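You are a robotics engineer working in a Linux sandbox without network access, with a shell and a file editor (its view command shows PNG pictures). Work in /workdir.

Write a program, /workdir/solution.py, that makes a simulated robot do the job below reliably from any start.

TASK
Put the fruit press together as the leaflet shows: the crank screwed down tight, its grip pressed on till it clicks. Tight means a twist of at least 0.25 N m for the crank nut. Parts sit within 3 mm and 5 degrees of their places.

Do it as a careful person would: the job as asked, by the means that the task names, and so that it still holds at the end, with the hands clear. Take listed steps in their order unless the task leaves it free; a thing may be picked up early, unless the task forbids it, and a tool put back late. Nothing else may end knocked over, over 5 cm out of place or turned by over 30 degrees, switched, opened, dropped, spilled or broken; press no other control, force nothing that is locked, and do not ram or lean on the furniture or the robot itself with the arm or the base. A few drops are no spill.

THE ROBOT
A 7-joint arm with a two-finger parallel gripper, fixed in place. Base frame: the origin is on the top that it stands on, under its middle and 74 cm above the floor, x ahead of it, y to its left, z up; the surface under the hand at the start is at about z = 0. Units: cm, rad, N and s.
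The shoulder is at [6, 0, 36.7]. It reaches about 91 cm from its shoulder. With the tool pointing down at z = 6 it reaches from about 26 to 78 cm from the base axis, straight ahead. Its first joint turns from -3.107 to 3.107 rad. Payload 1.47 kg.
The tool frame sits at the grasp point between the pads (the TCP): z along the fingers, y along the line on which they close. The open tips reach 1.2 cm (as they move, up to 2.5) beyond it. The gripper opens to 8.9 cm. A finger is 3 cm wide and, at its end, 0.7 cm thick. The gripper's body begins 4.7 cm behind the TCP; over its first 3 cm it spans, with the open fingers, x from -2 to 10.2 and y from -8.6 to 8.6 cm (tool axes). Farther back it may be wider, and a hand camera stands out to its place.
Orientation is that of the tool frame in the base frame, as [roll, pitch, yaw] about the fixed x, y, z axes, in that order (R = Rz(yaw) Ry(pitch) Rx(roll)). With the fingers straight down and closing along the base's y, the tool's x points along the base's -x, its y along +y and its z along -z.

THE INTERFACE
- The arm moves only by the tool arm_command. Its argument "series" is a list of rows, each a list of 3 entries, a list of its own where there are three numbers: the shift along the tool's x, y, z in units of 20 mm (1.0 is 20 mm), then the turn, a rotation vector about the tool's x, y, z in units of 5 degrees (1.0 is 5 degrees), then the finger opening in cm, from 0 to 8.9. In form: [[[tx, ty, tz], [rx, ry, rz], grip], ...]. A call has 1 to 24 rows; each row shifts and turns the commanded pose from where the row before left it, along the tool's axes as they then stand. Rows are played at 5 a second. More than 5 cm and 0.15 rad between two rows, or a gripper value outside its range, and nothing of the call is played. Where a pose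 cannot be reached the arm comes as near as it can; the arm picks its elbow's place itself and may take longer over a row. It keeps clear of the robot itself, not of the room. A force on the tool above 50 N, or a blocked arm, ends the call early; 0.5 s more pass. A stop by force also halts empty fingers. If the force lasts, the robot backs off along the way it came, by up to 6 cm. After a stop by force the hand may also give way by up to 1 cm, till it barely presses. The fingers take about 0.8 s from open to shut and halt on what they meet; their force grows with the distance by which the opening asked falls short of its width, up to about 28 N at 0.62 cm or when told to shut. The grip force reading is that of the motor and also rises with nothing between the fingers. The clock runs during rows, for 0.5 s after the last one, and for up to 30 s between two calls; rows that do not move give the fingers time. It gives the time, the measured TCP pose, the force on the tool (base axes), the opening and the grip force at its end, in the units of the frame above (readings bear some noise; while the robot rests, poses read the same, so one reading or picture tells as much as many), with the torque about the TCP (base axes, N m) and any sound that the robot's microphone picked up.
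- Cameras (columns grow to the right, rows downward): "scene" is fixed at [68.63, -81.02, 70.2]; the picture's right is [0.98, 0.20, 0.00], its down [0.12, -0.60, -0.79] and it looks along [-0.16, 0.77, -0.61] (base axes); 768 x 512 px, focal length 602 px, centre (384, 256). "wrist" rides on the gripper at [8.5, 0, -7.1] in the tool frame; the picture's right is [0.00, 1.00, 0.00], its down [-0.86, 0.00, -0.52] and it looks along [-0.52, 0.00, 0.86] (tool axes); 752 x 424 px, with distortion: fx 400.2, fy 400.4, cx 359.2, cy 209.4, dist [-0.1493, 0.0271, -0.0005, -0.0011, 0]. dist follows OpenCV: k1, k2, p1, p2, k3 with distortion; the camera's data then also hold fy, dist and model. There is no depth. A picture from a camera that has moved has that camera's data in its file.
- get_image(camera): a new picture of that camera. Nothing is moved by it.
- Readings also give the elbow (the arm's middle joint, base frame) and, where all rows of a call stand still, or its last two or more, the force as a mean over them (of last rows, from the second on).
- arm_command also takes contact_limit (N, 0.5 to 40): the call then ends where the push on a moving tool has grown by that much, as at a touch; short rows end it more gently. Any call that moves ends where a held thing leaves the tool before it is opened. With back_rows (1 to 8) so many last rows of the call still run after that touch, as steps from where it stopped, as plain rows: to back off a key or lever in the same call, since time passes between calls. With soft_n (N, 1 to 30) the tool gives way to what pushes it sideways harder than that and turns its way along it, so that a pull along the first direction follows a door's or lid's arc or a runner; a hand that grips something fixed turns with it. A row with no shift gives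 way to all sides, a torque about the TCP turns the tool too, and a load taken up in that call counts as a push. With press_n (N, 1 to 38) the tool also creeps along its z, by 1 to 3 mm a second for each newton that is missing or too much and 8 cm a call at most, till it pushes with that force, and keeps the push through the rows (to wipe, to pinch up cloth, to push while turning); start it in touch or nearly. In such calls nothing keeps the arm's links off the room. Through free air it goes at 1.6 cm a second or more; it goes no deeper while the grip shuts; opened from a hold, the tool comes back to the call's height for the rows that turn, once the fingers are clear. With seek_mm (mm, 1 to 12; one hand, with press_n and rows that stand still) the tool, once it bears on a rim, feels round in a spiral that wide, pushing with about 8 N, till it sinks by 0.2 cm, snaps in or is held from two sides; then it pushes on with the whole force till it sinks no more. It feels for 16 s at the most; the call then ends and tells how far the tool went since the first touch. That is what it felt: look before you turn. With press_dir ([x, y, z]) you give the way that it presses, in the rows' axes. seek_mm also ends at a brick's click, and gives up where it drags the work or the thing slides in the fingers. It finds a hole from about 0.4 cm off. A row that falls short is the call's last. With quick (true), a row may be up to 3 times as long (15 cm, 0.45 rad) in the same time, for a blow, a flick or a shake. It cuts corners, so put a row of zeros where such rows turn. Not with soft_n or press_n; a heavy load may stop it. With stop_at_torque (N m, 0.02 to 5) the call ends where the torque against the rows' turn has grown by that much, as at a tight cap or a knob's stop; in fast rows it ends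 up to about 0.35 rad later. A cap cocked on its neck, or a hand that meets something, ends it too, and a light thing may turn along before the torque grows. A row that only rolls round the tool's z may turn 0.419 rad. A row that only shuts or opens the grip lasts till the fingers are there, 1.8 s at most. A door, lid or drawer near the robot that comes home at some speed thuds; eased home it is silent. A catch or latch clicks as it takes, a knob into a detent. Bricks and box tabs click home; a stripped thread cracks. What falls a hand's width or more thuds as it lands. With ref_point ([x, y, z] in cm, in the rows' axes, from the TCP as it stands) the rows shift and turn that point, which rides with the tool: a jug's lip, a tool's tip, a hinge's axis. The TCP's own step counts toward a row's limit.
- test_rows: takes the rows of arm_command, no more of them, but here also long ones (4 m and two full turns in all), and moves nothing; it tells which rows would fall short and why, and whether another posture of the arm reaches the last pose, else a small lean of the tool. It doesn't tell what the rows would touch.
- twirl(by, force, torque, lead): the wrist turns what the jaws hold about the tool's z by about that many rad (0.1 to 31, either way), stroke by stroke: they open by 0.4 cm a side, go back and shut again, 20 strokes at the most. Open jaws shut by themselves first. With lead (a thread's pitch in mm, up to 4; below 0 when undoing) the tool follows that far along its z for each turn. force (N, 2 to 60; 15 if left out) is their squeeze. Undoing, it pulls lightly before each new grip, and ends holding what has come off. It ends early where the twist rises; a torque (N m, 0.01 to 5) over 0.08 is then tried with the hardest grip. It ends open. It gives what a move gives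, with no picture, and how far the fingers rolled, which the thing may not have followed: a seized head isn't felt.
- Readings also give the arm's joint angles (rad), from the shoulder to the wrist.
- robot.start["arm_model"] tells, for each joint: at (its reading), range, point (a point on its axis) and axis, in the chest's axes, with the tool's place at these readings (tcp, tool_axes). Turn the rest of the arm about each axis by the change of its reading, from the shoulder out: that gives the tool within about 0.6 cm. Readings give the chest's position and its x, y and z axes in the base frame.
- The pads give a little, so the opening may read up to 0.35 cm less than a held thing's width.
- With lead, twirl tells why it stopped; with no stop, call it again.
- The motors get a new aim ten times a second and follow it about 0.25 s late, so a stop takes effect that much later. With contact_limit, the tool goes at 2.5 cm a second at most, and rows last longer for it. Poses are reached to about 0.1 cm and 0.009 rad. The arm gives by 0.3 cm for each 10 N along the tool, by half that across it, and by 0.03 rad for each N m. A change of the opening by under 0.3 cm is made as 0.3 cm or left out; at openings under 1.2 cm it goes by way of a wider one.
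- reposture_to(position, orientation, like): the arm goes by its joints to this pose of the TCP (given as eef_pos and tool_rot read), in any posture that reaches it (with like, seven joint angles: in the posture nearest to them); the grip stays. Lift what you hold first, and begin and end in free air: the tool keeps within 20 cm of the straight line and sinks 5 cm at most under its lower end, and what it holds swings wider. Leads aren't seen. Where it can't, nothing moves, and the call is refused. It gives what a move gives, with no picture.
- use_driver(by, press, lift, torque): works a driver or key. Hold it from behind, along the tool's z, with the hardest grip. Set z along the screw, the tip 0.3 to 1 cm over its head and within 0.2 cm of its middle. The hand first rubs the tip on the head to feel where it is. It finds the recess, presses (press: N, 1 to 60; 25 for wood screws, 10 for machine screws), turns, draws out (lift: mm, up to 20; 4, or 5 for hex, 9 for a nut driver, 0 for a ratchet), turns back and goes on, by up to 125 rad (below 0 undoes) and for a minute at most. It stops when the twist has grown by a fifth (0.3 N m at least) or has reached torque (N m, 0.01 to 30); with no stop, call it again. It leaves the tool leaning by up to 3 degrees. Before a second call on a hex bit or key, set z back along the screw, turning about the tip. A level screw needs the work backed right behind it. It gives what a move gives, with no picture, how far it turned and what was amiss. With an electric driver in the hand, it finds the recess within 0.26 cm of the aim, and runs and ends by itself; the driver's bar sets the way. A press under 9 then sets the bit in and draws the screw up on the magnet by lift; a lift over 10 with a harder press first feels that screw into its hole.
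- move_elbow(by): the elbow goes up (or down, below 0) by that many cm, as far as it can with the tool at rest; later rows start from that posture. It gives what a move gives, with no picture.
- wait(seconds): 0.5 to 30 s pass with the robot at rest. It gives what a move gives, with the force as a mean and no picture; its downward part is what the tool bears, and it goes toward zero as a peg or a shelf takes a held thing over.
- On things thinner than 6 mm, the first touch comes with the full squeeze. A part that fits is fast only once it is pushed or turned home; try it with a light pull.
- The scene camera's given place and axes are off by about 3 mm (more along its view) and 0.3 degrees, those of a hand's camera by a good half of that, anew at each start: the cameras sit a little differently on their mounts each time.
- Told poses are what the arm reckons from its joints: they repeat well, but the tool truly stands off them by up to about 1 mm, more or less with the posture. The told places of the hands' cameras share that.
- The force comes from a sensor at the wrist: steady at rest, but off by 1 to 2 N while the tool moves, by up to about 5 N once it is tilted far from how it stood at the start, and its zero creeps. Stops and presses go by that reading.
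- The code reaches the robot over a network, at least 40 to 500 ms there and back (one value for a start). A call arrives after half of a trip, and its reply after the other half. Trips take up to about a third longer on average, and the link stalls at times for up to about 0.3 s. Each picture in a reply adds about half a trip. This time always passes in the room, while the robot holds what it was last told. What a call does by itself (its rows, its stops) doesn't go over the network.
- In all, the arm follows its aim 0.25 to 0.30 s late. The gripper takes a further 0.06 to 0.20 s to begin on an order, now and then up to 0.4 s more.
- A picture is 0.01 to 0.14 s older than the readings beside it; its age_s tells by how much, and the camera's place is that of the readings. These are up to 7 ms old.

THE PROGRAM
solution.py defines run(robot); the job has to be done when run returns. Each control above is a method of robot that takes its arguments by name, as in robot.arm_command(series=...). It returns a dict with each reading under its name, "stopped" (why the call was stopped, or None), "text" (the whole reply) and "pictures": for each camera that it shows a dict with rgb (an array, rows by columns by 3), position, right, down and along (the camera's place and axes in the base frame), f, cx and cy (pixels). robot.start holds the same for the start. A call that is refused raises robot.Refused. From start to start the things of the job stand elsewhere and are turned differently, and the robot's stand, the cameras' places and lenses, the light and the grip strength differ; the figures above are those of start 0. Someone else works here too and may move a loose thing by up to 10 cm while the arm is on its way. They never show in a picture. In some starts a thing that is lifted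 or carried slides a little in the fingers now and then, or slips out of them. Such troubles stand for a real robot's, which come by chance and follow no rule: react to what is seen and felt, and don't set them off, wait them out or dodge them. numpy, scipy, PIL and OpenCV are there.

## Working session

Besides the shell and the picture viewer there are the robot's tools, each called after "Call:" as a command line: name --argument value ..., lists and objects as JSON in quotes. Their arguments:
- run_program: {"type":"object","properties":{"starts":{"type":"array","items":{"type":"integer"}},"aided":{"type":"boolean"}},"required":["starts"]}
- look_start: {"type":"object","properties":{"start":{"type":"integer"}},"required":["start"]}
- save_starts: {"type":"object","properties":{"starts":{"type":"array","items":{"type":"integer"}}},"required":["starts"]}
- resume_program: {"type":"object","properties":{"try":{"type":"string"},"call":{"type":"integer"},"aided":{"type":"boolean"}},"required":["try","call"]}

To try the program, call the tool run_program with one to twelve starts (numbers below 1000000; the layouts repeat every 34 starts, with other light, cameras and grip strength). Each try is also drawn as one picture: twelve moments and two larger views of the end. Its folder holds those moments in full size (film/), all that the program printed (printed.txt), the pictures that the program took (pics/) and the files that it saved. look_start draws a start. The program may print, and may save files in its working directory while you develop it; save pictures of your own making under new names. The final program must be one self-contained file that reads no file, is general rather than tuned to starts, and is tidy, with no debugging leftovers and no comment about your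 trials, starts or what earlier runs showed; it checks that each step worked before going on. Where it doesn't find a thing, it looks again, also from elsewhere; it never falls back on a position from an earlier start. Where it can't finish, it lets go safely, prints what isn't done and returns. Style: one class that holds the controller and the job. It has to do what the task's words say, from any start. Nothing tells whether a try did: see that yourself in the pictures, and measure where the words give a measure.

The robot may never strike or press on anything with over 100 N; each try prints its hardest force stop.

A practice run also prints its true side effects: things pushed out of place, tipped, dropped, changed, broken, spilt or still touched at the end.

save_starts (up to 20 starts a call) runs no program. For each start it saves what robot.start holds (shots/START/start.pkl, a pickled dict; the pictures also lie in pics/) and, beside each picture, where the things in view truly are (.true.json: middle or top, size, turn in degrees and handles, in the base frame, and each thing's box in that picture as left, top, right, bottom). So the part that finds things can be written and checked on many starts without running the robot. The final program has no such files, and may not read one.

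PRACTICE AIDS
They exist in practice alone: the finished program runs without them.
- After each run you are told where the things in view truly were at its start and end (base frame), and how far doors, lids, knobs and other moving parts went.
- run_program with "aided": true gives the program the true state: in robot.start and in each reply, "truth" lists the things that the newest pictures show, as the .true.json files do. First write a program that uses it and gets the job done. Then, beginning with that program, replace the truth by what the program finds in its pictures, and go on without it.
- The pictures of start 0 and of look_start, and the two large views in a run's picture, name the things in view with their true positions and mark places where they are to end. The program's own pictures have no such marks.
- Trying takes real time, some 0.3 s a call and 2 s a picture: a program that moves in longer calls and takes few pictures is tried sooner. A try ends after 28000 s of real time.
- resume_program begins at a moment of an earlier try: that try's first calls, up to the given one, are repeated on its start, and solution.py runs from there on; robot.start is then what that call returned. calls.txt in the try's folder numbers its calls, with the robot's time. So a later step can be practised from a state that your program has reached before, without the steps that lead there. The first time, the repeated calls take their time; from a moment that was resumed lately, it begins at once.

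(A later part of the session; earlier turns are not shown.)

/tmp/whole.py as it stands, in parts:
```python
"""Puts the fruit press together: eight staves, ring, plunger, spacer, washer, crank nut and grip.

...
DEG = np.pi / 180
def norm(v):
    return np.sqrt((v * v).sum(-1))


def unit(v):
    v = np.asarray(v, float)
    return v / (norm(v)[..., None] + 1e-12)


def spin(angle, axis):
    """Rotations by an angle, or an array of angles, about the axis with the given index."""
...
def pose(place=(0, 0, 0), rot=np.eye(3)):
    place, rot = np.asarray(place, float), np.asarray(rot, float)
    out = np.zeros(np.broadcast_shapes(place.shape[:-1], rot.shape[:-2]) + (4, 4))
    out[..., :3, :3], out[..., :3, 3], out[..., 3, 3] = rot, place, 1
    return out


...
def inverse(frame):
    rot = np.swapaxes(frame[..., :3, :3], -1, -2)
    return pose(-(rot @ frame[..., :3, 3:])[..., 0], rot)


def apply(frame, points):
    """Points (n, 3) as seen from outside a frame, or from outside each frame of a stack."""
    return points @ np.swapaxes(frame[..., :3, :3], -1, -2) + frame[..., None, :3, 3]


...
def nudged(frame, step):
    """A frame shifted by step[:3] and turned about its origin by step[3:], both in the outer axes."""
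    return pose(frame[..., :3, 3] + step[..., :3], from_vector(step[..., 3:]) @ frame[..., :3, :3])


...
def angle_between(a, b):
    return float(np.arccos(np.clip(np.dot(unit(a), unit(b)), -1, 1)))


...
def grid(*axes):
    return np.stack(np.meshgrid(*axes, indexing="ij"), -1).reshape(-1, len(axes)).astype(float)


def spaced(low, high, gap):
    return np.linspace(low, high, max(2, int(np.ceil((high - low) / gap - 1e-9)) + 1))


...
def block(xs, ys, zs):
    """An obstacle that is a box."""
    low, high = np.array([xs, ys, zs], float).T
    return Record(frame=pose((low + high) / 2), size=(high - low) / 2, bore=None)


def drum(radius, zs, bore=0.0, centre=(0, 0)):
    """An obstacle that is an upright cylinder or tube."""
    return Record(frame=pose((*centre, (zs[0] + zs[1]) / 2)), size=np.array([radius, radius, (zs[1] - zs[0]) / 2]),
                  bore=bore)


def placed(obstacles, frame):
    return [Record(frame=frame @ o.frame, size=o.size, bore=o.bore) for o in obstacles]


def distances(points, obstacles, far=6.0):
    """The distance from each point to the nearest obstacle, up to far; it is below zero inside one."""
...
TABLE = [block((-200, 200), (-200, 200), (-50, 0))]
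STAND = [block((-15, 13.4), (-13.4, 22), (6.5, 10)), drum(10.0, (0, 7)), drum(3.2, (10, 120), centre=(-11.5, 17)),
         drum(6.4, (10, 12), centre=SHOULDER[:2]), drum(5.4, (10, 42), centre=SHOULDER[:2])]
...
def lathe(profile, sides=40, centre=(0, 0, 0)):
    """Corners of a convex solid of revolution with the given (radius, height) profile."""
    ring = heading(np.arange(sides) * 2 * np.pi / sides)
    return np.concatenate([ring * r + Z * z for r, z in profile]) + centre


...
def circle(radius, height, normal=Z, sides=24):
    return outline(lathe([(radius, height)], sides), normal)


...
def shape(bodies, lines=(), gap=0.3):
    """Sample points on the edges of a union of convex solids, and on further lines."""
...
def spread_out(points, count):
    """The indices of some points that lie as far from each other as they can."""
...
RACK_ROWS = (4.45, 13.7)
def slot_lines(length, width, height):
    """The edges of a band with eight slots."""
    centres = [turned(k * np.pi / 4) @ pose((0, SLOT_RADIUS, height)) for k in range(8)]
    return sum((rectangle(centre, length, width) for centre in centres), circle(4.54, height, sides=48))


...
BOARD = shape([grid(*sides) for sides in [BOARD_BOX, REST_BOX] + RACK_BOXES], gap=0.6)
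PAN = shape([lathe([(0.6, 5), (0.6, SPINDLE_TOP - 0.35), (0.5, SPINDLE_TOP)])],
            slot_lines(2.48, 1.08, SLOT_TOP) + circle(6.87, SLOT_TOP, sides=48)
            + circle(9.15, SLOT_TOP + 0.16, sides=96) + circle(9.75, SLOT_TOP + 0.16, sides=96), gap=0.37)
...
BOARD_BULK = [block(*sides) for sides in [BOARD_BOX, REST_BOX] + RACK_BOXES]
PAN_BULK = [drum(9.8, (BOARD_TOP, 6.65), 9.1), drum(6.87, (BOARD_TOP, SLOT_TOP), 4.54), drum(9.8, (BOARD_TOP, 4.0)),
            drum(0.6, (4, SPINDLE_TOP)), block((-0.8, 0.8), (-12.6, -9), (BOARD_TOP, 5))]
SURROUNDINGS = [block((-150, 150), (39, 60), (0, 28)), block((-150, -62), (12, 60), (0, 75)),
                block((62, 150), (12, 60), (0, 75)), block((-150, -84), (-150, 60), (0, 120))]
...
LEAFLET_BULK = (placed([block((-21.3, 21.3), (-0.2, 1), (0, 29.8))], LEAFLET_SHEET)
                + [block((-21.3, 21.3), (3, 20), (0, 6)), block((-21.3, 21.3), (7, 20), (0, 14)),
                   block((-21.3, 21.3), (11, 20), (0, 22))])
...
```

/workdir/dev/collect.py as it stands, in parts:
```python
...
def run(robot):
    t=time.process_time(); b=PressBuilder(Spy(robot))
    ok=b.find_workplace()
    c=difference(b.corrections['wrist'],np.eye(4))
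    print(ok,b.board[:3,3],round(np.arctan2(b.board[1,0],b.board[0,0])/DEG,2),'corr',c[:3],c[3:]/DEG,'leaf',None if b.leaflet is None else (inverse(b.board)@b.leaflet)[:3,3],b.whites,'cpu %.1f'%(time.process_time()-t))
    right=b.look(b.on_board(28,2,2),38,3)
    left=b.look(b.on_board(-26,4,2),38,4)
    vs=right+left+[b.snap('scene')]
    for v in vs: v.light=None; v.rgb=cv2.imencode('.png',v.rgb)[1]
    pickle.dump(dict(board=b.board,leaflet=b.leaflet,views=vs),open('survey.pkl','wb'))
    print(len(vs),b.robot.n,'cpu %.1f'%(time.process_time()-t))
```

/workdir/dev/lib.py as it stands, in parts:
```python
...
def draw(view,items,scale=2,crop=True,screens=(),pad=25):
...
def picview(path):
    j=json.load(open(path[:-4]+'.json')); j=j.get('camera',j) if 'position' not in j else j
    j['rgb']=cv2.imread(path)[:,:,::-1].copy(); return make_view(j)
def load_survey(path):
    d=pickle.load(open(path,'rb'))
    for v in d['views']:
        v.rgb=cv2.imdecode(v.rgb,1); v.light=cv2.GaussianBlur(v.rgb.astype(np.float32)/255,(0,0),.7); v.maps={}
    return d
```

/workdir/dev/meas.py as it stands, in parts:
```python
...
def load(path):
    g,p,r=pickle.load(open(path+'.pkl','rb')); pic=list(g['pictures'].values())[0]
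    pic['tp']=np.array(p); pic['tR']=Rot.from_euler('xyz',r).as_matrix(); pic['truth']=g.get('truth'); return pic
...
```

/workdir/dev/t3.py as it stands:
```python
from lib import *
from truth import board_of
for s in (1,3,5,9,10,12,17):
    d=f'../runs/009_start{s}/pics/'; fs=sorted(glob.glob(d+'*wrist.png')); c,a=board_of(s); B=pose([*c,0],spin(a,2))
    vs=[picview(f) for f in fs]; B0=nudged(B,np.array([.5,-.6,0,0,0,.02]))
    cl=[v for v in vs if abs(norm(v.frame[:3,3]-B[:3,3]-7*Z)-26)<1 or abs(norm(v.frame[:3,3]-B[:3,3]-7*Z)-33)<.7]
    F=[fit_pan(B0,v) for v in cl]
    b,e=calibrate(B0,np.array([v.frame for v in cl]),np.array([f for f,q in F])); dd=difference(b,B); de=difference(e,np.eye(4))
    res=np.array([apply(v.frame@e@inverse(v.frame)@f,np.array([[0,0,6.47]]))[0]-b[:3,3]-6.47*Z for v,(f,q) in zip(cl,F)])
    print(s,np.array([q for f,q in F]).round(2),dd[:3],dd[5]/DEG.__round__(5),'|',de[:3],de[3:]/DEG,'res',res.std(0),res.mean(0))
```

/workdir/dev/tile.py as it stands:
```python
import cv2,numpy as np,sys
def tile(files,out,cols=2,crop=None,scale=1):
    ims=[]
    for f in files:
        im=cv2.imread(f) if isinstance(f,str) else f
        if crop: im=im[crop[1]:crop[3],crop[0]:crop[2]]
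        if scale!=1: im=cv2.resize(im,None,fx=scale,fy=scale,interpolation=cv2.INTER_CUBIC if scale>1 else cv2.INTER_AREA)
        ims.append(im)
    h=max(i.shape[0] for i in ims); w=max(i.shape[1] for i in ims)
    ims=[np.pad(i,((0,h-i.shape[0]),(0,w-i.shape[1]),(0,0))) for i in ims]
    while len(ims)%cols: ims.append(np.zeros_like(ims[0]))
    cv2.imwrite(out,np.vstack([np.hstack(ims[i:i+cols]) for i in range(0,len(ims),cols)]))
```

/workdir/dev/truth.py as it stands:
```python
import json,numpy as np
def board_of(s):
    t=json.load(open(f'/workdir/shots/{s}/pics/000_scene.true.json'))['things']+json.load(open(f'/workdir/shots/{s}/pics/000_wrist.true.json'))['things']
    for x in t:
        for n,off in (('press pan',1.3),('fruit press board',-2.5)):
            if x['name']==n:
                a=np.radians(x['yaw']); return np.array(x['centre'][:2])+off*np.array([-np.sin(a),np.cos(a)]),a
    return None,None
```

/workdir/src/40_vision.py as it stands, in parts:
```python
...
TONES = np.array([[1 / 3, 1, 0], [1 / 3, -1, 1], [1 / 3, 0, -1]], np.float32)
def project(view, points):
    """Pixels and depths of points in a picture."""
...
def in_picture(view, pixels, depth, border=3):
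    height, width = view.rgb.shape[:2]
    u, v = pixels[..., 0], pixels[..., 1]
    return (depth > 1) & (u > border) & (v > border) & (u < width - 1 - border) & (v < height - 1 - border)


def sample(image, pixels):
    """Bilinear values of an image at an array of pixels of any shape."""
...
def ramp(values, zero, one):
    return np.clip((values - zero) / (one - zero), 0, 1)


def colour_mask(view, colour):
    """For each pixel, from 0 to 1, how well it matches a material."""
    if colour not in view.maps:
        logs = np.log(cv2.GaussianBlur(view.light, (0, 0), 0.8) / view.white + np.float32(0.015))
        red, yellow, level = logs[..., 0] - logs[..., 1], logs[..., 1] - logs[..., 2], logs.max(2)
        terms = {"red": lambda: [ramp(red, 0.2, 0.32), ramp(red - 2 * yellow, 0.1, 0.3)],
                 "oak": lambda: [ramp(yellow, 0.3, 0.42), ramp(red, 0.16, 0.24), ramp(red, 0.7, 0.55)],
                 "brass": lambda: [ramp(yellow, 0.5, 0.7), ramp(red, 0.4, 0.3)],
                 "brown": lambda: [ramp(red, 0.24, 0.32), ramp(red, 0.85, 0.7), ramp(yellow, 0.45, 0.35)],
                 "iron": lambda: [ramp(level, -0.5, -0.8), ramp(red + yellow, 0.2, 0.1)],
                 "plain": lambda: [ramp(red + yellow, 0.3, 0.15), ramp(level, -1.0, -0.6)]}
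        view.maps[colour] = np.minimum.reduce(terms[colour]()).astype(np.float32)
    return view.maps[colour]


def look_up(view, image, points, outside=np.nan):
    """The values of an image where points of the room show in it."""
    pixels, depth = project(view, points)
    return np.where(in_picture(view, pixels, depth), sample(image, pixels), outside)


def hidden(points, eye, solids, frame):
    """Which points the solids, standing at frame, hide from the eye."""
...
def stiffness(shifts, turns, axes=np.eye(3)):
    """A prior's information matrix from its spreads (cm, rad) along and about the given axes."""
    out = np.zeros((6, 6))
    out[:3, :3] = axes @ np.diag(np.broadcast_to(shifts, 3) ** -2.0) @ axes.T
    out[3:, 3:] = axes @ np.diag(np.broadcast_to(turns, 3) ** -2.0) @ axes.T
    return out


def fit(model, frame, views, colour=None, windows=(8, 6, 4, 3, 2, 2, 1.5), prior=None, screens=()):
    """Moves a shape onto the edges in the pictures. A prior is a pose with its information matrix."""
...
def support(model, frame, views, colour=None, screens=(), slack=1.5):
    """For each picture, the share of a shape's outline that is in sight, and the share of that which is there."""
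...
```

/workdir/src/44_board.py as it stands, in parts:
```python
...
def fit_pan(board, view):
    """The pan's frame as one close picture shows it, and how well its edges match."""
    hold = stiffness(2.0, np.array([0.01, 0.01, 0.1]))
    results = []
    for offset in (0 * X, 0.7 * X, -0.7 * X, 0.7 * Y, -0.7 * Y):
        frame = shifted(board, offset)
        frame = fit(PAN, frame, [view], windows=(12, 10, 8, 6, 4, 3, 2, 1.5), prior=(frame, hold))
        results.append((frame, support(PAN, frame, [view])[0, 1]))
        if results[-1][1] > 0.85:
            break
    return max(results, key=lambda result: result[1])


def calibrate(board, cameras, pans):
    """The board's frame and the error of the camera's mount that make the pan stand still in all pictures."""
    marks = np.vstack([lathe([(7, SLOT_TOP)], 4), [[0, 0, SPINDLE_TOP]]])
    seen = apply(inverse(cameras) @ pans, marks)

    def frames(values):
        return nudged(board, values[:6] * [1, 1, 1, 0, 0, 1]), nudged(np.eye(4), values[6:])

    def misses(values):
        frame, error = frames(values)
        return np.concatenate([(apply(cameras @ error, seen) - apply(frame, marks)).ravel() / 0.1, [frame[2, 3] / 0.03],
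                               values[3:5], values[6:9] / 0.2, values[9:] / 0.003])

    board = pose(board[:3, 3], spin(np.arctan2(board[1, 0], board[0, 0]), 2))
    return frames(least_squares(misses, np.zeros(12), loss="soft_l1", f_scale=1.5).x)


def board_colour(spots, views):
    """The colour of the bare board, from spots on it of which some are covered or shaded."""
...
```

```bash
cd /workdir/src; cat > 35_parts.py <<'E'
# ------------------------------------------------------------------------------------------------- parts
# A stave has its origin in its middle, x along its width and z along its length. The other parts have theirs in
# the middle of the face that goes down on the press, with z up; the nut's x points to its pin.


def euler_grid(yaws, pitches, rolls):
    """Rotations about z, then the new x, then the new z, for all combinations of angles in degrees."""
    yaw, pitch, roll = (grid(yaws, pitches, rolls) * DEG).T
    return spin(yaw, 2) @ spin(pitch, 0) @ spin(roll, 2)


def axis_grid(tilts, rolls=(0,)):
    """Rotations that tilt a round part by the given angles, in all directions."""
    rings = [euler_grid(np.arange(0, 360, 360 / max(1, round(24 * np.sin(tilt * DEG)))), [tilt], rolls) for tilt in tilts]
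    return np.concatenate(rings)


def describe(colour, model, bulk, rests):
    """A kind of part: its shape for pictures, its bulk for clearances, and the ways in which it may lie."""
    low, high = model.points.min(0), model.points.max(0)
    inside = grid(*[spaced(a, b, 0.2) for a, b in zip(low, high)])
    depth = -distances(inside, bulk)
    core = inside[depth > min(0.38, 0.7 * depth.max())]
    core = np.vstack([core[norm(core - core.mean(0)).argmin()], core[spread_out(core, 19)]])
    return Record(colour=colour, shape=model, bulk=bulk, rests=rests, core=core, middle=(low + high) / 2,
                  skin=model.points[spread_out(model.points, 90)], reach=norm(high - low) / 2)


PIN = np.array([5.95, 0, 0])
PARTS = {
    "stave": describe(
        "oak", shape([grid((-1.65, 1.65), (-0.5, 0.5), (-3.75, 3.75)),
                      np.vstack([grid((-1.2, 1.2), (-0.5, 0.5), (-4.85, 4.85)), grid((-1, 1), (-0.3, 0.3), (-5.25, 5.25))])]),
        [block((-1.65, 1.65), (-0.5, 0.5), (-3.75, 3.75)), block((-1.2, 1.2), (-0.5, 0.5), (-5.25, 5.25))],
        np.concatenate([euler_grid(range(0, 180, 10), (66, 78, 90, 102, 114), (-25, 0, 25)),
                        euler_grid(range(0, 180, 10), [90], (-55, 55, 90)), euler_grid(range(0, 180, 15), [0], [0]),
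                        euler_grid(range(0, 360, 15), (25, 48), [0])])),
    "ring": describe(
        "red", shape([lathe([(6.87, 0), (6.87, 1.2)], 64)], slot_lines(2.56, 1.16, 1.2), 0.37),
        [drum(6.87, (0, 1.2), 4.54)], axis_grid((0, 8, 16, 26), (0, 15, 30))),
    "plunger": describe(
        "oak", shape([lathe([(4.35, 0), (4.35, 1.2)], 48), lathe([(1.6, 1.1), (1.6, 11.2)])], circle(0.68, 11.2), 0.37),
        [drum(4.35, (0, 1.2)), drum(1.6, (0, 11.2))], axis_grid((0, 10, 20, 60, 75, 90, 105, 180))),
    "spacer": describe(
        "brown", shape([lathe([(2.4, 0), (2.4, 3)])], circle(0.68, 3) + circle(0.68, 0, -Z)),
        [drum(2.4, (0, 3))], axis_grid((0, 15, 30, 90))),
    "washer": describe(
        "brass", shape([lathe([(1.7, 0), (1.7, 0.8)])], circle(0.68, 0.8) + circle(0.68, 0, -Z), 0.2),
        [drum(1.7, (0, 0.8), 0.68)], axis_grid((0, 20, 40, 65, 90))),
    "nut": describe(
        "iron", shape([lathe([(1.48, 0), (1.48, 2.5)]), grid((-3.4, 7.1), (-0.75, 0.75), (1.43, 2.4)),
                       lathe([(0.38, 2.3), (0.38, 4.45)], 24, PIN)], circle(0.62, 2.5) + circle(0.62, 0, -Z), 0.25),
        [drum(1.5, (0, 2.5)), block((-3.4, 7.1), (-0.75, 0.75), (1.43, 2.4)), drum(0.38, (2.4, 4.45), centre=PIN[:2])],
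        np.concatenate([euler_grid(range(0, 360, 10), [90], (-20, -6, 8, 172, 186, 200)),
                        euler_grid(range(0, 360, 10), (0, 45, 135, 180), (0, 180))])),
    "grip": describe(
        "brown", shape([lathe([(0.89, 0), (0.89, 2.23)]), lathe([(0.89, 2.13), (1.3, 2.7), (1.28, 3.8), (1.05, 4.12), (0.75, 4.2)])],
                       circle(0.4, 0, -Z), 0.2),
        [drum(0.89, (0, 2.7)), drum(1.3, (2.4, 4.2))], axis_grid((0, 55, 81, 105, 180))),
}


E
cat > 42_search.py <<'E'
# ------------------------------------------------------------------------------------------------ searching

CELL = 0.4


def edge_map(view, colour):
    """For each of eight directions, how far each pixel is from an edge of that direction next to the colour."""
    key = ("edges", colour)
    if key not in view.maps:
        light = cv2.GaussianBlur(view.light, (0, 0), 0.8)
        tones = (light @ TONES) * np.float32([1, 1.4, 1.4]) / (light.mean(2, keepdims=True) + np.float32(0.05))
        tones[..., 0] = np.log(light.mean(2) + 0.05)
        slopes = np.stack([cv2.Sobel(tones, cv2.CV_32F, *order) / 8 for order in ((1, 0), (0, 1))])
        slopes = np.take_along_axis(slopes, (slopes ** 2).sum(0).argmax(2)[None, ..., None], 3)[..., 0]
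        edges = cv2.Canny(*(slopes * 5000).astype(np.int16), 50, 100, L2gradient=True) > 0
        if colour:
            edges &= cv2.dilate(colour_mask(view, colour), np.ones((7, 7))) > 0.5
        sector = np.arctan2(slopes[0], -slopes[1]) * 8 / np.pi
        view.maps[key] = np.stack([cv2.distanceTransform(np.uint8(~edges | (np.abs((sector - k + 4) % 8 - 4) > 0.9)),
                                                         cv2.DIST_L2, 3) for k in range(8)])
    return view.maps[key]


def edge_merit(model, frames, views, colour, tolerance):
    """For each of many frames, the share of a shape's edges that the pictures show within a tolerance."""
    index = spread_out(model.points, 72)
    frames, local = frames.astype(np.float32), model.points[index].astype(np.float32)
    ends = apply(frames, np.vstack([local, local + 0.1 * model.tangents[index]]).astype(np.float32))
    total, whole = 0, 0.3 * len(index) / 4
    for view in views:
        sight = unit(apply(inverse(frames), view.frame[None, :3, 3]) - local)
        f1, f2 = np.einsum("npk,pk->np", sight, model.n1[index]), np.einsum("npk,pk->np", sight, model.n2[index])
        weight = np.where((f1 * f2 < 0) | (~model.crease[index] & (np.abs(f1 + f2) < 0.4)), 1,
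                          0.4 * (model.crease[index] & (np.minimum(f1, f2) > 0.2)))
        pixels, depth = project(view, ends)
        pixels, along, depth = pixels[:, :len(index)], pixels[:, len(index):] - pixels[:, :len(index)], depth[:, :len(index)]
        weight = weight * in_picture(view, pixels, depth)
        u, v = (np.clip(np.rint(pixels[..., k]), 0, view.rgb.shape[1 - k] - 1).astype(int) for k in (0, 1))
        sector = np.rint(np.arctan2(along[..., 1], along[..., 0]) * 8 / np.pi).astype(int) % 8
        gaps = edge_map(view, colour)[sector, v, u] / (1 + tolerance * view.focal[0] / np.maximum(depth, 1))
        total, whole = total + (weight * np.exp(-gaps ** 2)).sum(1), whole + weight.sum(1)
    return total / whole


def occupancy(views, colour, low, counts, solid_things):
    """For each cell of a box, how surely the pictures agree that something of the colour is in it."""
    points = (low + CELL * grid(*map(np.arange, counts))).astype(np.float32)
    members = np.array([look_up(view, cv2.dilate(colour_mask(view, colour), np.ones((3, 3))), points) for view in views])
    some = np.flatnonzero(np.nansum(members, 0) > 1.2)
    members, cells = members[:, some], np.zeros(len(points), np.float32)
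    for row, view in zip(members, views):
        for solids, frame in view.screens:
            row[hidden(points[some], view.frame[:3, 3], solids, frame) & (row < 0.5)] = np.nan
    if len(some):
        cells[some] = (np.nansum(members, 0) / (np.isfinite(members).sum(0) + 0.25)) ** 3
        cells[some] *= distances(points[some], solid_things) > -0.1
    return cells.reshape(counts)


def distinct(part, frames, merit, size, count):
    """The best frames, but only one of those that lie within about size of each other."""
    axes = frames[:, :3, 0 if part is PARTS["nut"] else 2]
    middles = apply(frames, np.array([part.middle, part.core.mean(0)]))
    keys = np.rint(np.hstack([middles.reshape(-1, 6), axes * np.roll(axes, 1, 1) * part.reach, axes ** 2 * part.reach / 2]) / size)
    order = np.argsort(-merit)
    _, first = np.unique(keys[order] @ 97.0 ** np.arange(12) % 1e15 + keys[order] @ np.sqrt(np.arange(2, 14)), return_index=True)
    return frames[order[np.sort(first)][:count]]


def propose(part, views, low, high, solid_things, count, random):
    """Rough frames at which a part may lie within a box: those that fill the colour's space and match its edges."""
    counts = np.ceil((high - low) / CELL).astype(int)
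    border = int(2 * part.reach / CELL) + 3
    cells = np.pad(occupancy(views, part.colour, low, counts, solid_things), border)
    origin, strides = low - border * CELL, np.array(cells.strides) // cells.itemsize
    anchors = np.argwhere(cells > 0.3)
    anchors = anchors[random.permutation(len(anchors))[:8000]]
    frames, fills, cells, starts = [], [], cells.ravel(), anchors @ strides
    for rot in part.rests:
        offsets = np.rint((part.core - part.core[0]) @ rot.T / CELL).astype(int) @ strides
        fill = cells[starts[:, None] + offsets].mean(1)
        good = np.flatnonzero(fill > 0.3)
        frames.append(pose(origin + CELL * anchors[good] - rot @ part.core[0], rot))
        fills.append(fill[good] + random.uniform(0, 0.05, len(good)))
    frames = np.concatenate(frames)
    if not len(frames):
        return frames
    frames = distinct(part, frames, np.concatenate(fills), 1.0, 150 * count)
    for tolerance, size, keep, copies in ((0.4, 1.5, 20, 5), (0.28, 1.5, 8, 8), (0.18, 2.0, 4, 12), (0.12, 2.0, 2, 0)):
        fill = cells[np.clip(np.rint((apply(frames, part.core) - origin) / CELL).astype(int) @ strides, 0, len(cells) - 1)]
        merit = np.sqrt(fill.mean(1)) * edge_merit(part.shape, frames, views, part.colour, tolerance)
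        frames = distinct(part, frames, merit, size, keep * count)
        steps = random.normal(0, 0.6 * tolerance, (copies * len(frames), 6)) * ([1] * 3 + [1.5 / part.reach] * 3)
        if copies:
            middles = np.repeat(frames, copies, 0) @ pose(part.middle)
            frames = np.concatenate([frames, nudged(middles, steps) @ pose(-part.middle)])
    return frames


def screens_of(things):
    return [(PARTS[thing.kind].shape.solids, thing.frame) for thing in things if thing.kind != "ring"]


def quality(part, frame, views, screens=()):
    """From 0 to 1, how well the pictures bear out a part at a frame; less if little of it is in sight."""
    share, found = support(part.shape, frame, views, part.colour, screens).T
    return (share * found).sum() / (share.sum() + 0.1)


def overlap(part, frame, obstacles):
    return (distances(apply(frame, part.core), obstacles) < 0).mean()


def detect(kind, views, low, high, solid_things, others, count, random):
    """Up to count parts of a kind within a box, the surest first. Others are parts that are known to be there."""
    part, found = PARTS[kind], []
    taken = solid_things + sum((placed(PARTS[thing.kind].bulk, thing.frame) for thing in others), [])
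    for _ in range(3):
        screens, before = screens_of(others + found), len(found)
        frames = propose(part, views, low, high, taken, 3 + 2 * (count - before), random)
        frames = [fit(part.shape, frame, views, part.colour, (5, 4, 3, 2, 2, 1.5), screens=screens) for frame in frames]
        scored = [(quality(part, frame, views, screens), frame) for frame in frames]
        scored.sort(key=lambda pair: -pair[0])
        for score, frame in scored:
            if score > max(0.5, scored[0][0] - 0.2) and len(found) < count and overlap(part, frame, taken) < 0.12:
                found.append(Record(kind=kind, frame=frame, quality=score))
                taken = taken + placed(part.bulk, frame)
        if len(found) in (before, count):
            break
    return found


E
python3 - <<'E'
s=open('44_board.py').read()
a=s.index("    hold = stiffness(2.0, np.array([0.01, 0.01, 0.1]))"); b=s.index("def calibrate")
s=s[:a]+'''    steps = grid(spaced(-1.5, 1.5, 0.25), spaced(-1.5, 1.5, 0.25), (-0.4, 0, 0.4), [0], [0], (-0.03, 0, 0.03))
    frames = nudged(board, steps)
    frame = frames[edge_merit(PAN, frames, [view], None, 0.2).argmax()]
    frame = fit(PAN, frame, [view], windows=(5, 4, 3, 2, 2, 1.5))
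    return frame, support(PAN, frame, [view])[0, 1]


'''+s[b:]
open('44_board.py','w').write(s)
E
cd ../dev; time python3 t3.py
```

```text
1 [0.98 0.99 0.96 0.98 0.95 1.  ] [-0.049 -0.06  -0.007] -0.05077549550832657 | [-0.023 -0.075 -0.44 ] [-0.216  0.05   0.012] res [0.029 0.038 0.016] [ 0.002  0.001 -0.002]
3 [0.98 0.95 0.97 0.95 0.87] [ 0.016 -0.069 -0.007] -0.07872052365751446 | [-0.235  0.103 -0.39 ] [-0.052 -0.069 -0.012] res [0.011 0.009 0.019] [ 0.002 -0.002 -0.003]
5 [0.99 0.98 0.95 0.96 0.91] [-0.054 -0.003 -0.006] 0.08981998281487852 | [-0.072  0.035 -0.268] [-0.084 -0.024  0.022] res [0.01  0.015 0.049] [-0.003 -0.007 -0.006]
9 [0.98 0.99 0.97 0.95 0.95] [-0.035  0.107 -0.001] 0.12315180114540798 | [-0.055  0.145  0.05 ] [-0.124  0.02   0.029] res [0.026 0.02  0.029] [-0.004  0.001 -0.   ]
10 [0.98 0.98 0.96 0.96 0.96] [-0.062  0.074 -0.009] 0.061836058059469366 | [ 0.255  0.111 -0.029] [-0.089  0.134  0.066] res [0.014 0.016 0.016] [ 0.001  0.004 -0.004]
12 [0.98 0.98 0.97 0.94 0.9 ] [-0.018  0.088 -0.009] 0.043759781514294604 | [ 0.031  0.139 -0.063] [-0.038 -0.028 -0.057] res [0.01  0.009 0.019] [ 0.001  0.007 -0.004]
17 [0.99 0.98 0.96 0.99 0.9 ] [ 0.071 -0.094 -0.007] -0.1146525664656825 | [-0.067  0.041  0.064] [-0.134 -0.032 -0.04 ] res [0.022 0.019 0.023] [ 0.01  -0.004 -0.004]
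real	0m12.876s
user	0m11.406s
sys	0m0.490s
```

```bash
cd /workdir/dev; cat > recal.py <<'E'
from lib import *
from truth import board_of
os.makedirs('data',exist_ok=True)
for r,s in [('008',0)]+[('009',s) for s in (1,3,4,5,9,10,12,17)]:
    d=f'../runs/{r}_start{s}/'; D=pickle.load(open(d+'survey.pkl','rb')); B=D['board']
    vs=[picview(f) for f in sorted(glob.glob(d+'pics/*wrist.png'))]
    cl=[v for v in vs if any(abs(norm(v.frame[:3,3]-B[:3,3]-z*Z)-x)<1 for x,z in((26,7),(33,7),(25,8)))][:6]
    F=[fit_pan(B,v) for v in cl]; F=[(v.frame,f) for v,(f,q) in zip(cl,F) if q>.8]
    b,e=calibrate(B,*np.swapaxes(F,0,1)); D['board']=b
    for v in D['views']:
        if v.camera=='wrist': v.frame=v.told@e
    pickle.dump(D,open(f'data/s{s}.pkl','wb')); print(s,len(F),b[:3,3])
E
python3 recal.py; cat > t4.py <<'E'
from lib import *
# colour statistics per class, from truth boxes
names={'oak stave':'stave','slotted ring':'ring','pressing plunger':'plunger','spacer block':'spacer','thrust washer':'washer','crank nut':'nut','crank grip':'grip'}
for s in (0,1,3,4,5,9,10,12,17):
    D=load_survey(f'data/s{s}.pkl'); B=D['board']; vs=D['views'][:-1]
    T=json.load(open(f'../shots/{s}/pics/000_scene.true.json'))['things']
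    spots=apply(B,grid(spaced(-41,41,1),spaced(-12,17,1),[1.4])); spots=spots[norm(spots-B[:3,3])>13]
    print(s,'white',vs[0].white,'per view',np.array([board_colour(spots,[v])[1] for v in vs]).round(2))
    S={}
    pts=[(names[t['name']],np.array(t['centre'])+([0,1.2,.3] if 'washer' in t['name'] else 0)+([5.7,0,.6] if 'ring' in t['name'] else 0)) for t in T if t['name'] in names]
    pts+=[('table',p) for p in apply(B,grid([-50,-30,-10,50],[26,-17],[0]))]+[('rack',p) for p in apply(B,grid([-38.5,-27.4,-16.3],RACK_ROWS,[3.1]))]
    for k,p in pts:
        for v in vs:
            px,d=project(v,p[None])
            if in_picture(v,px,d)[0] and not any(hidden(p[None],v.frame[:3,3],a,b)[0] for a,b in v.screens):
                l=np.log(sample(cv2.GaussianBlur(v.light,(0,0),.8),px)[0]/v.white+.015); S.setdefault(k,[]).append([l[0]-l[1],l[1]-l[2],l.max()])
    print('   '+' '.join(f'{k}'+str(np.median(a,0).round(2)).replace('0.','.') for k,a in S.items()))
E
python3 t4.py
```

```text
0 5 [42.35   0.006  0.001]
1 6 [42.371 -0.04  -0.007]
3 5 [30.016  9.93  -0.007]
4 6 [ 30.027 -30.049  -0.003]
5 5 [ 29.946 -35.003  -0.006]
9 6 [ 29.967 -29.894  -0.002]
10 5 [ 39.938 -29.926  -0.009]
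12 5 [44.982 25.088 -0.009]
17 5 [ 30.071 -20.094  -0.007]
0 white [0.764 0.748 0.674] per view [0.69 0.65 0.79 0.7  0.64 0.77 0.68]
   stave[ .27  .41 -.26] ring[ .75  .05 -1.08] plunger[ .31  .41 -.47] spacer[ .31  .21 -1.05] washer[ .19  .67 -.11] nut[-.01 -.06 -1.04] grip[ .32  .17 -.92] table[ .12  .14 -.42] rack[ .26  .14 -.76]
1 white [0.653 0.625 0.564] per view [0.59 0.6  0.59 0.57 0.61 0.63 0.55]
   stave[ .29  .42 -.25] ring[ .32  .05 -.84] plunger[ .32  .44 -.44] spacer[ .32  .19 -1.  ] washer[ .21  .71 -.8 ] nut[-.02 -.05 -1.05] grip[ .3  .2 -.8] table[ .12  .14 -.45] rack[ .28  .13 -.83]
3 white [0.853 0.812 0.735] per view [0.79 0.75 0.82 0.8  0.77 0.75 0.71]
   stave[ .27  .42 -.26] ring[ .42  .05 -.99] plunger[ .28  .39 -.45] spacer[ .26  .12 -.55] washer[.17 .62 .  ] nut[ .02  .   -1.12] grip[ .32  .18 -.78] table[ .11  .14 -.43] rack[ .26  .14 -.7 ]
4 white [0.785 0.789 0.752] per view [0.81 0.79 0.75 0.79 0.66 0.79 0.74]
   stave[ .25  .41 -.18] ring[ .86 -.02 -.23] plunger[ .31  .41 -.41] spacer[ .3   .18 -1.04] washer[ .18  .64 -.03] nut[-.01 -.04 -1.23] grip[ .35  .27 -1.45] table[ .12  .13 -.45] rack[ .26  .12 -.84]
5 white [0.712 0.684 0.631] per view [0.67 0.72 0.64 0.7  0.71 0.67 0.6 ]
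   stave[ .27  .41 -.21] ring[ .32  .03 -.95] plunger[ .31  .41 -.42] spacer[ .27  .11 -.78] washer[ .18  .67 -.03] nut[-.01 -.06 -1.1 ] grip[ .32  .2  -.94] table[ .11  .12 -.5 ] rack[ .27  .15 -.85]
9 white [0.731 0.723 0.654] per view [0.75 0.73 0.82 0.77 0.66 0.72 0.68]
   stave[ .26  .42 -.19] ring[ .35  .03 -.94] plunger[ .26  .4  -.18] spacer[ .27  .14 -.69] washer[ .21  .71 -.96] nut[-.01 -.04 -1.19] grip[ .3   .19 -.8 ] table[ .11  .13 -.37] rack[ .26  .15 -.79]
10 white [0.785 0.731 0.632] per view [0.78 0.7  0.68 0.71 0.72 0.72 0.67]
   stave[ .29  .43 -.39] ring[ .95  .01 -.29] plunger[ .3   .43 -.55] spacer[ .26  .12 -.73] washer[ .19  .59 -.25] nut[-.01 -.07 -.9 ] grip[ .31  .21 -.85] table[ .12  .14 -.41] rack[ .28  .18 -.77]
12 white [0.681 0.648 0.566] per view [0.68 0.67 0.67 0.58 0.64 0.58 0.54]
   stave[ .28  .41 -.19] ring[ .32  .06 -1.05] plunger[ .29  .43 -.46] spacer[ .33  .23 -.78] washer[.18 .67 .05] nut[-.01 -.06 -.97] grip[ .37  .32 -1.37] table[ .12  .14 -.41] rack[ .27  .21 -.76]
17 white [0.751 0.768 0.777] per view [0.83 0.83 0.81 0.79 0.67 0.7  0.64]
   stave[ .26  .39 -.25] ring[ .3  -.01 -.81] plunger[ .29  .39 -.45] spacer[ .26  .11 -.81] washer[ .21  .71 -.93] nut[ .05 -.04 -1.79] grip[ .29  .15 -.86] table[ .1   .12 -.46] rack[ .24  .1  -.78]
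```

```bash
cd /workdir/dev; python3 - <<'E'
s=open('../src/40_vision.py').read()
a=s.index('                 "oak": lambda'); b=s.index('        view.maps[colour] =')
s=s[:a]+'''                 "oak": lambda: [ramp(yellow, 0.22, 0.3), ramp(red - 0.4 * yellow, -0.03, 0.03), ramp(red - yellow, 0.1, 0.02)],
                 "brass": lambda: [ramp(yellow, 0.2, 0.32), ramp(red - 0.45 * yellow, 0.03, -0.03)],
                 "brown": lambda: [ramp(red, 0.14, 0.2), ramp(red - yellow, 0, 0.05), ramp(red - 2.5 * yellow, 0.22, 0.1),
                                   ramp(level, -0.2, -0.35)],
                 "iron": lambda: [ramp(level, -0.5, -0.75), ramp(red + yellow, 0.16, 0.08)]}
'''+s[b:]
open('../src/40_vision.py','w').write(s)
E
cat > t5.py <<'E'
from lib import *
ims=[]
for s,k in ((0,0),(0,4),(9,5),(17,1),(17,4),(10,3)):
    D=load_survey(f'data/s{s}.pkl'); v=D['views'][k]
    m=sum(colour_mask(v,c)[...,None]*np.array(col) for c,col in dict(red=(0,0,255),oak=(0,200,0),brass=(0,255,255),brown=(255,0,200),iron=(255,160,0)).items())
    ims+=[v.rgb[:,:,::-1].copy(),np.clip(m,0,255).astype(np.uint8)]
tile(ims,'a.png',4,scale=.6)
E
python3 t5.py
```

```text
(no output)
```

View /workdir/dev/a.png

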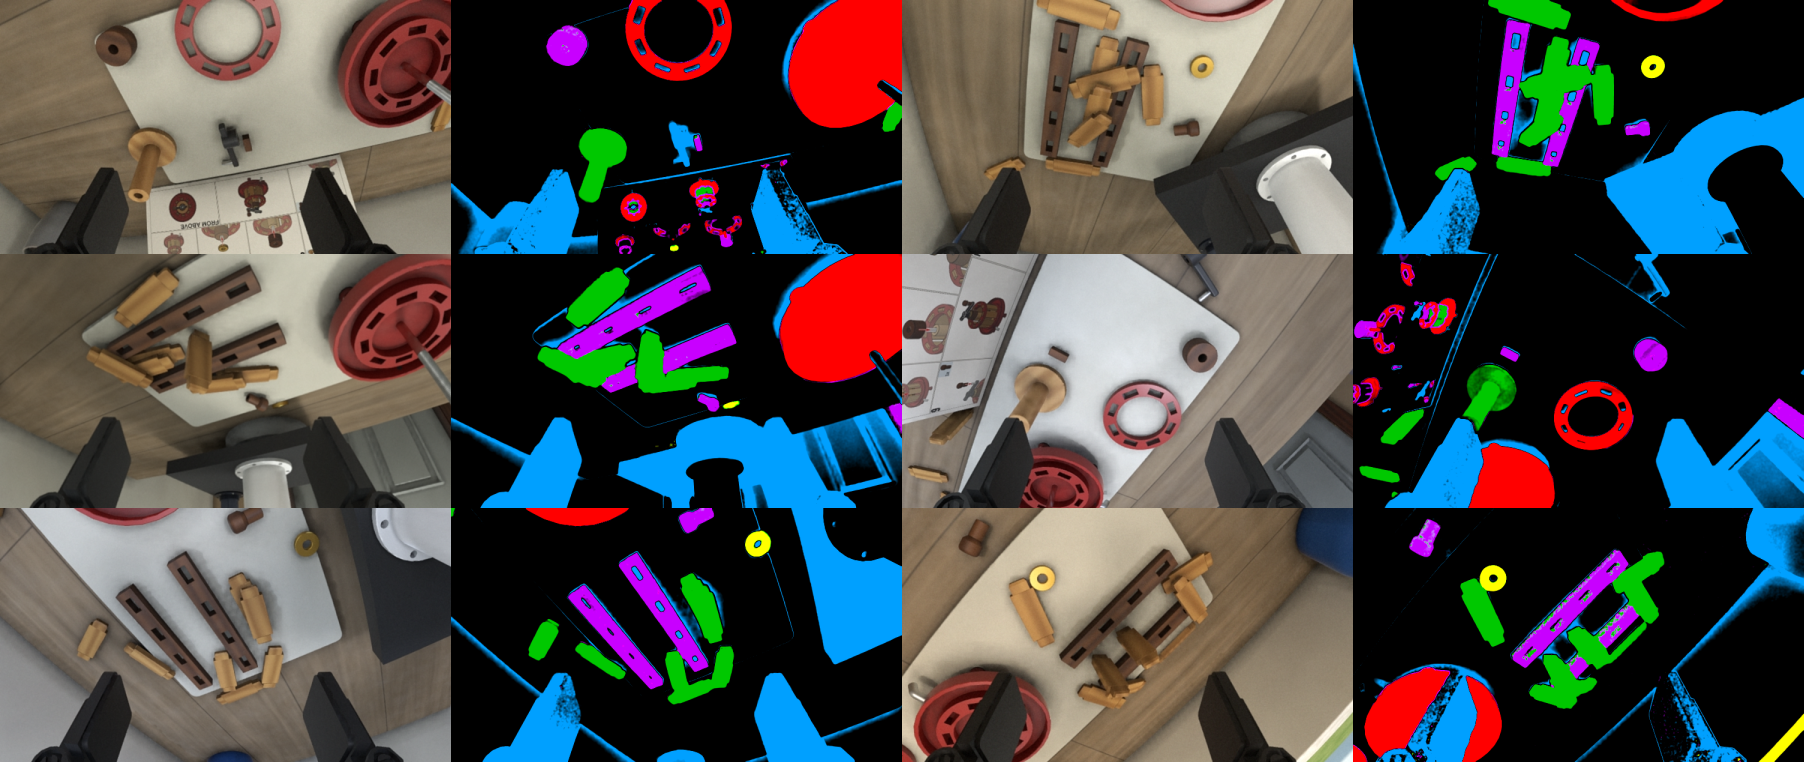

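```bash
cd /workdir/dev; sed -i 's/ \& (row < 0.5)\] = np.nan/] = np.nan/; s/ramp(yellow, 0.22, 0.3), ramp(red - 0.4/ramp(yellow, 0.2, 0.27), ramp(red - 0.4/' ../src/42_search.py ../src/40_vision.py; cat >> lib.py <<'E'
NAMES={'oak stave':'stave','slotted ring':'ring','pressing plunger':'plunger','spacer block':'spacer','thrust washer':'washer','crank nut':'nut','crank grip':'grip'}
def truth_of(s):
    T=json.load(open(f'/workdir/shots/{s%34}/pics/000_scene.true.json'))['things']; W=json.load(open(f'/workdir/shots/{s%34}/pics/000_wrist.true.json'))['things']
    T+=[w for w in W if not any(t['centre']==w['centre'] for t in T)]
    return [Record(kind=NAMES[t['name']],centre=np.array(t['centre']),yaw=t['yaw'],tilt=t['tilt']) for t in T if t['name'] in NAMES]
def room_of(D):
    r=TABLE+STAND+placed(BOARD_BULK+PAN_BULK+SURROUNDINGS,D['board'])
    return r+(placed(LEAFLET_BULK,D['leaflet']) if D['leaflet'] is not None else [])
E
cat > t6.py <<'E'
from lib import *
ims=[]
for s in map(int,sys.argv[1:]):
    D=load_survey(f'data/s{s}.pkl'); B=D['board']; vs=D['views'][:-1]; room=room_of(D); rng=np.random.default_rng(0); T=truth_of(s)
    for v in vs: v.screens.append((BOARD.solids[1:],B))
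    found=[]; out=[]
    for kind in ('ring','plunger','spacer','nut','washer','grip','stave'):
        right=kind in('ring','plunger','spacer','nut'); V=vs[:3] if right else vs[3:]
        c=apply(B,grid((0,55) if right else (-55,8),(-24,30),[0])); t=time.time()
        f=detect(kind,V,c.min(0)*[1,1,0]+[0,0,.2],c.max(0)*[1,1,0]+[0,0,13],room,found,8 if kind=='stave' else 1,rng); found+=f
        o=f'{kind} {time.time()-t:.0f}s'
        for x in f:
            m=apply(x.frame,PARTS[kind].middle[None])[0]; tt=min((t for t in T if t.kind==kind),key=lambda t:norm(t.centre-m),default=None)
            o+=' q%.2f'%x.quality+('' if tt is None else ' e%.2f/%.0f'%(norm(tt.centre-m),abs(min(a:=angle_between(x.frame[:3,2],Z)/DEG,180-a)-min(tt.tilt,180-tt.tilt))))
        out.append(o+(' MISSING' if len(f)<(8 if kind=='stave' else 1) else ''))
    print(s,' | '.join(out)); pickle.dump(found,open(f'data/found{s}.pkl','wb'))
    for v in vs[3:6]: 
        im=draw(v,[(PARTS[x.kind].shape,x.frame) for x in found if x.kind=='stave'],1.5); k=min(1,520/max(im.shape)); ims.append(cv2.resize(im,None,fx=k,fy=k,interpolation=cv2.INTER_AREA))
tile(ims,'a.png',3)
E
python3 t6.py 0 9 10
```

```text
0 ring 2s q0.93 e0.19/0 | plunger 1s q0.89 e0.14/0 | spacer 1s q0.81 e0.23/1 | nut 4s q0.79 e0.20/1 | washer 1s q0.90 e0.26/2 | grip 2s q0.87 e0.23/1 | stave 12s q0.87 e0.26/0 q0.83 e0.27/0 q0.80 e0.21/1 q0.70 e0.55/0 q0.71 e0.31/1 q0.67 e0.25/0 MISSING
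9 ring 1s q0.87 e0.16/0 | plunger 1s q0.86 e0.29/0 | spacer 1s q0.80 e0.17/1 | nut 2s q0.70 e0.28/0 | washer 1s q0.89 e0.09/1 | grip 2s q0.88 e0.11/0 | stave 8s q0.86 e0.26/0 q0.85 e0.14/0 q0.85 e0.11/0 q0.82 e0.20/0 q0.71 e0.45/1 q0.90 e0.20/1 q0.83 e0.16/0 q0.75 e0.27/1
10 ring 1s q0.92 e0.15/0 | plunger 1s q0.87 e0.08/0 | spacer 1s q0.87 e0.09/0 | nut 4s q0.63 e34.06/87 | washer 1s q0.76 e0.17/4 | grip 2s q0.86 e0.19/0 | stave 8s q0.91 e0.21/0 q0.87 e0.24/0 q0.86 e0.33/0 q0.82 e0.26/0 q0.80 e0.29/1 q0.78 e0.21/0 q0.84 e0.27/0 q0.70 e0.43/2
```

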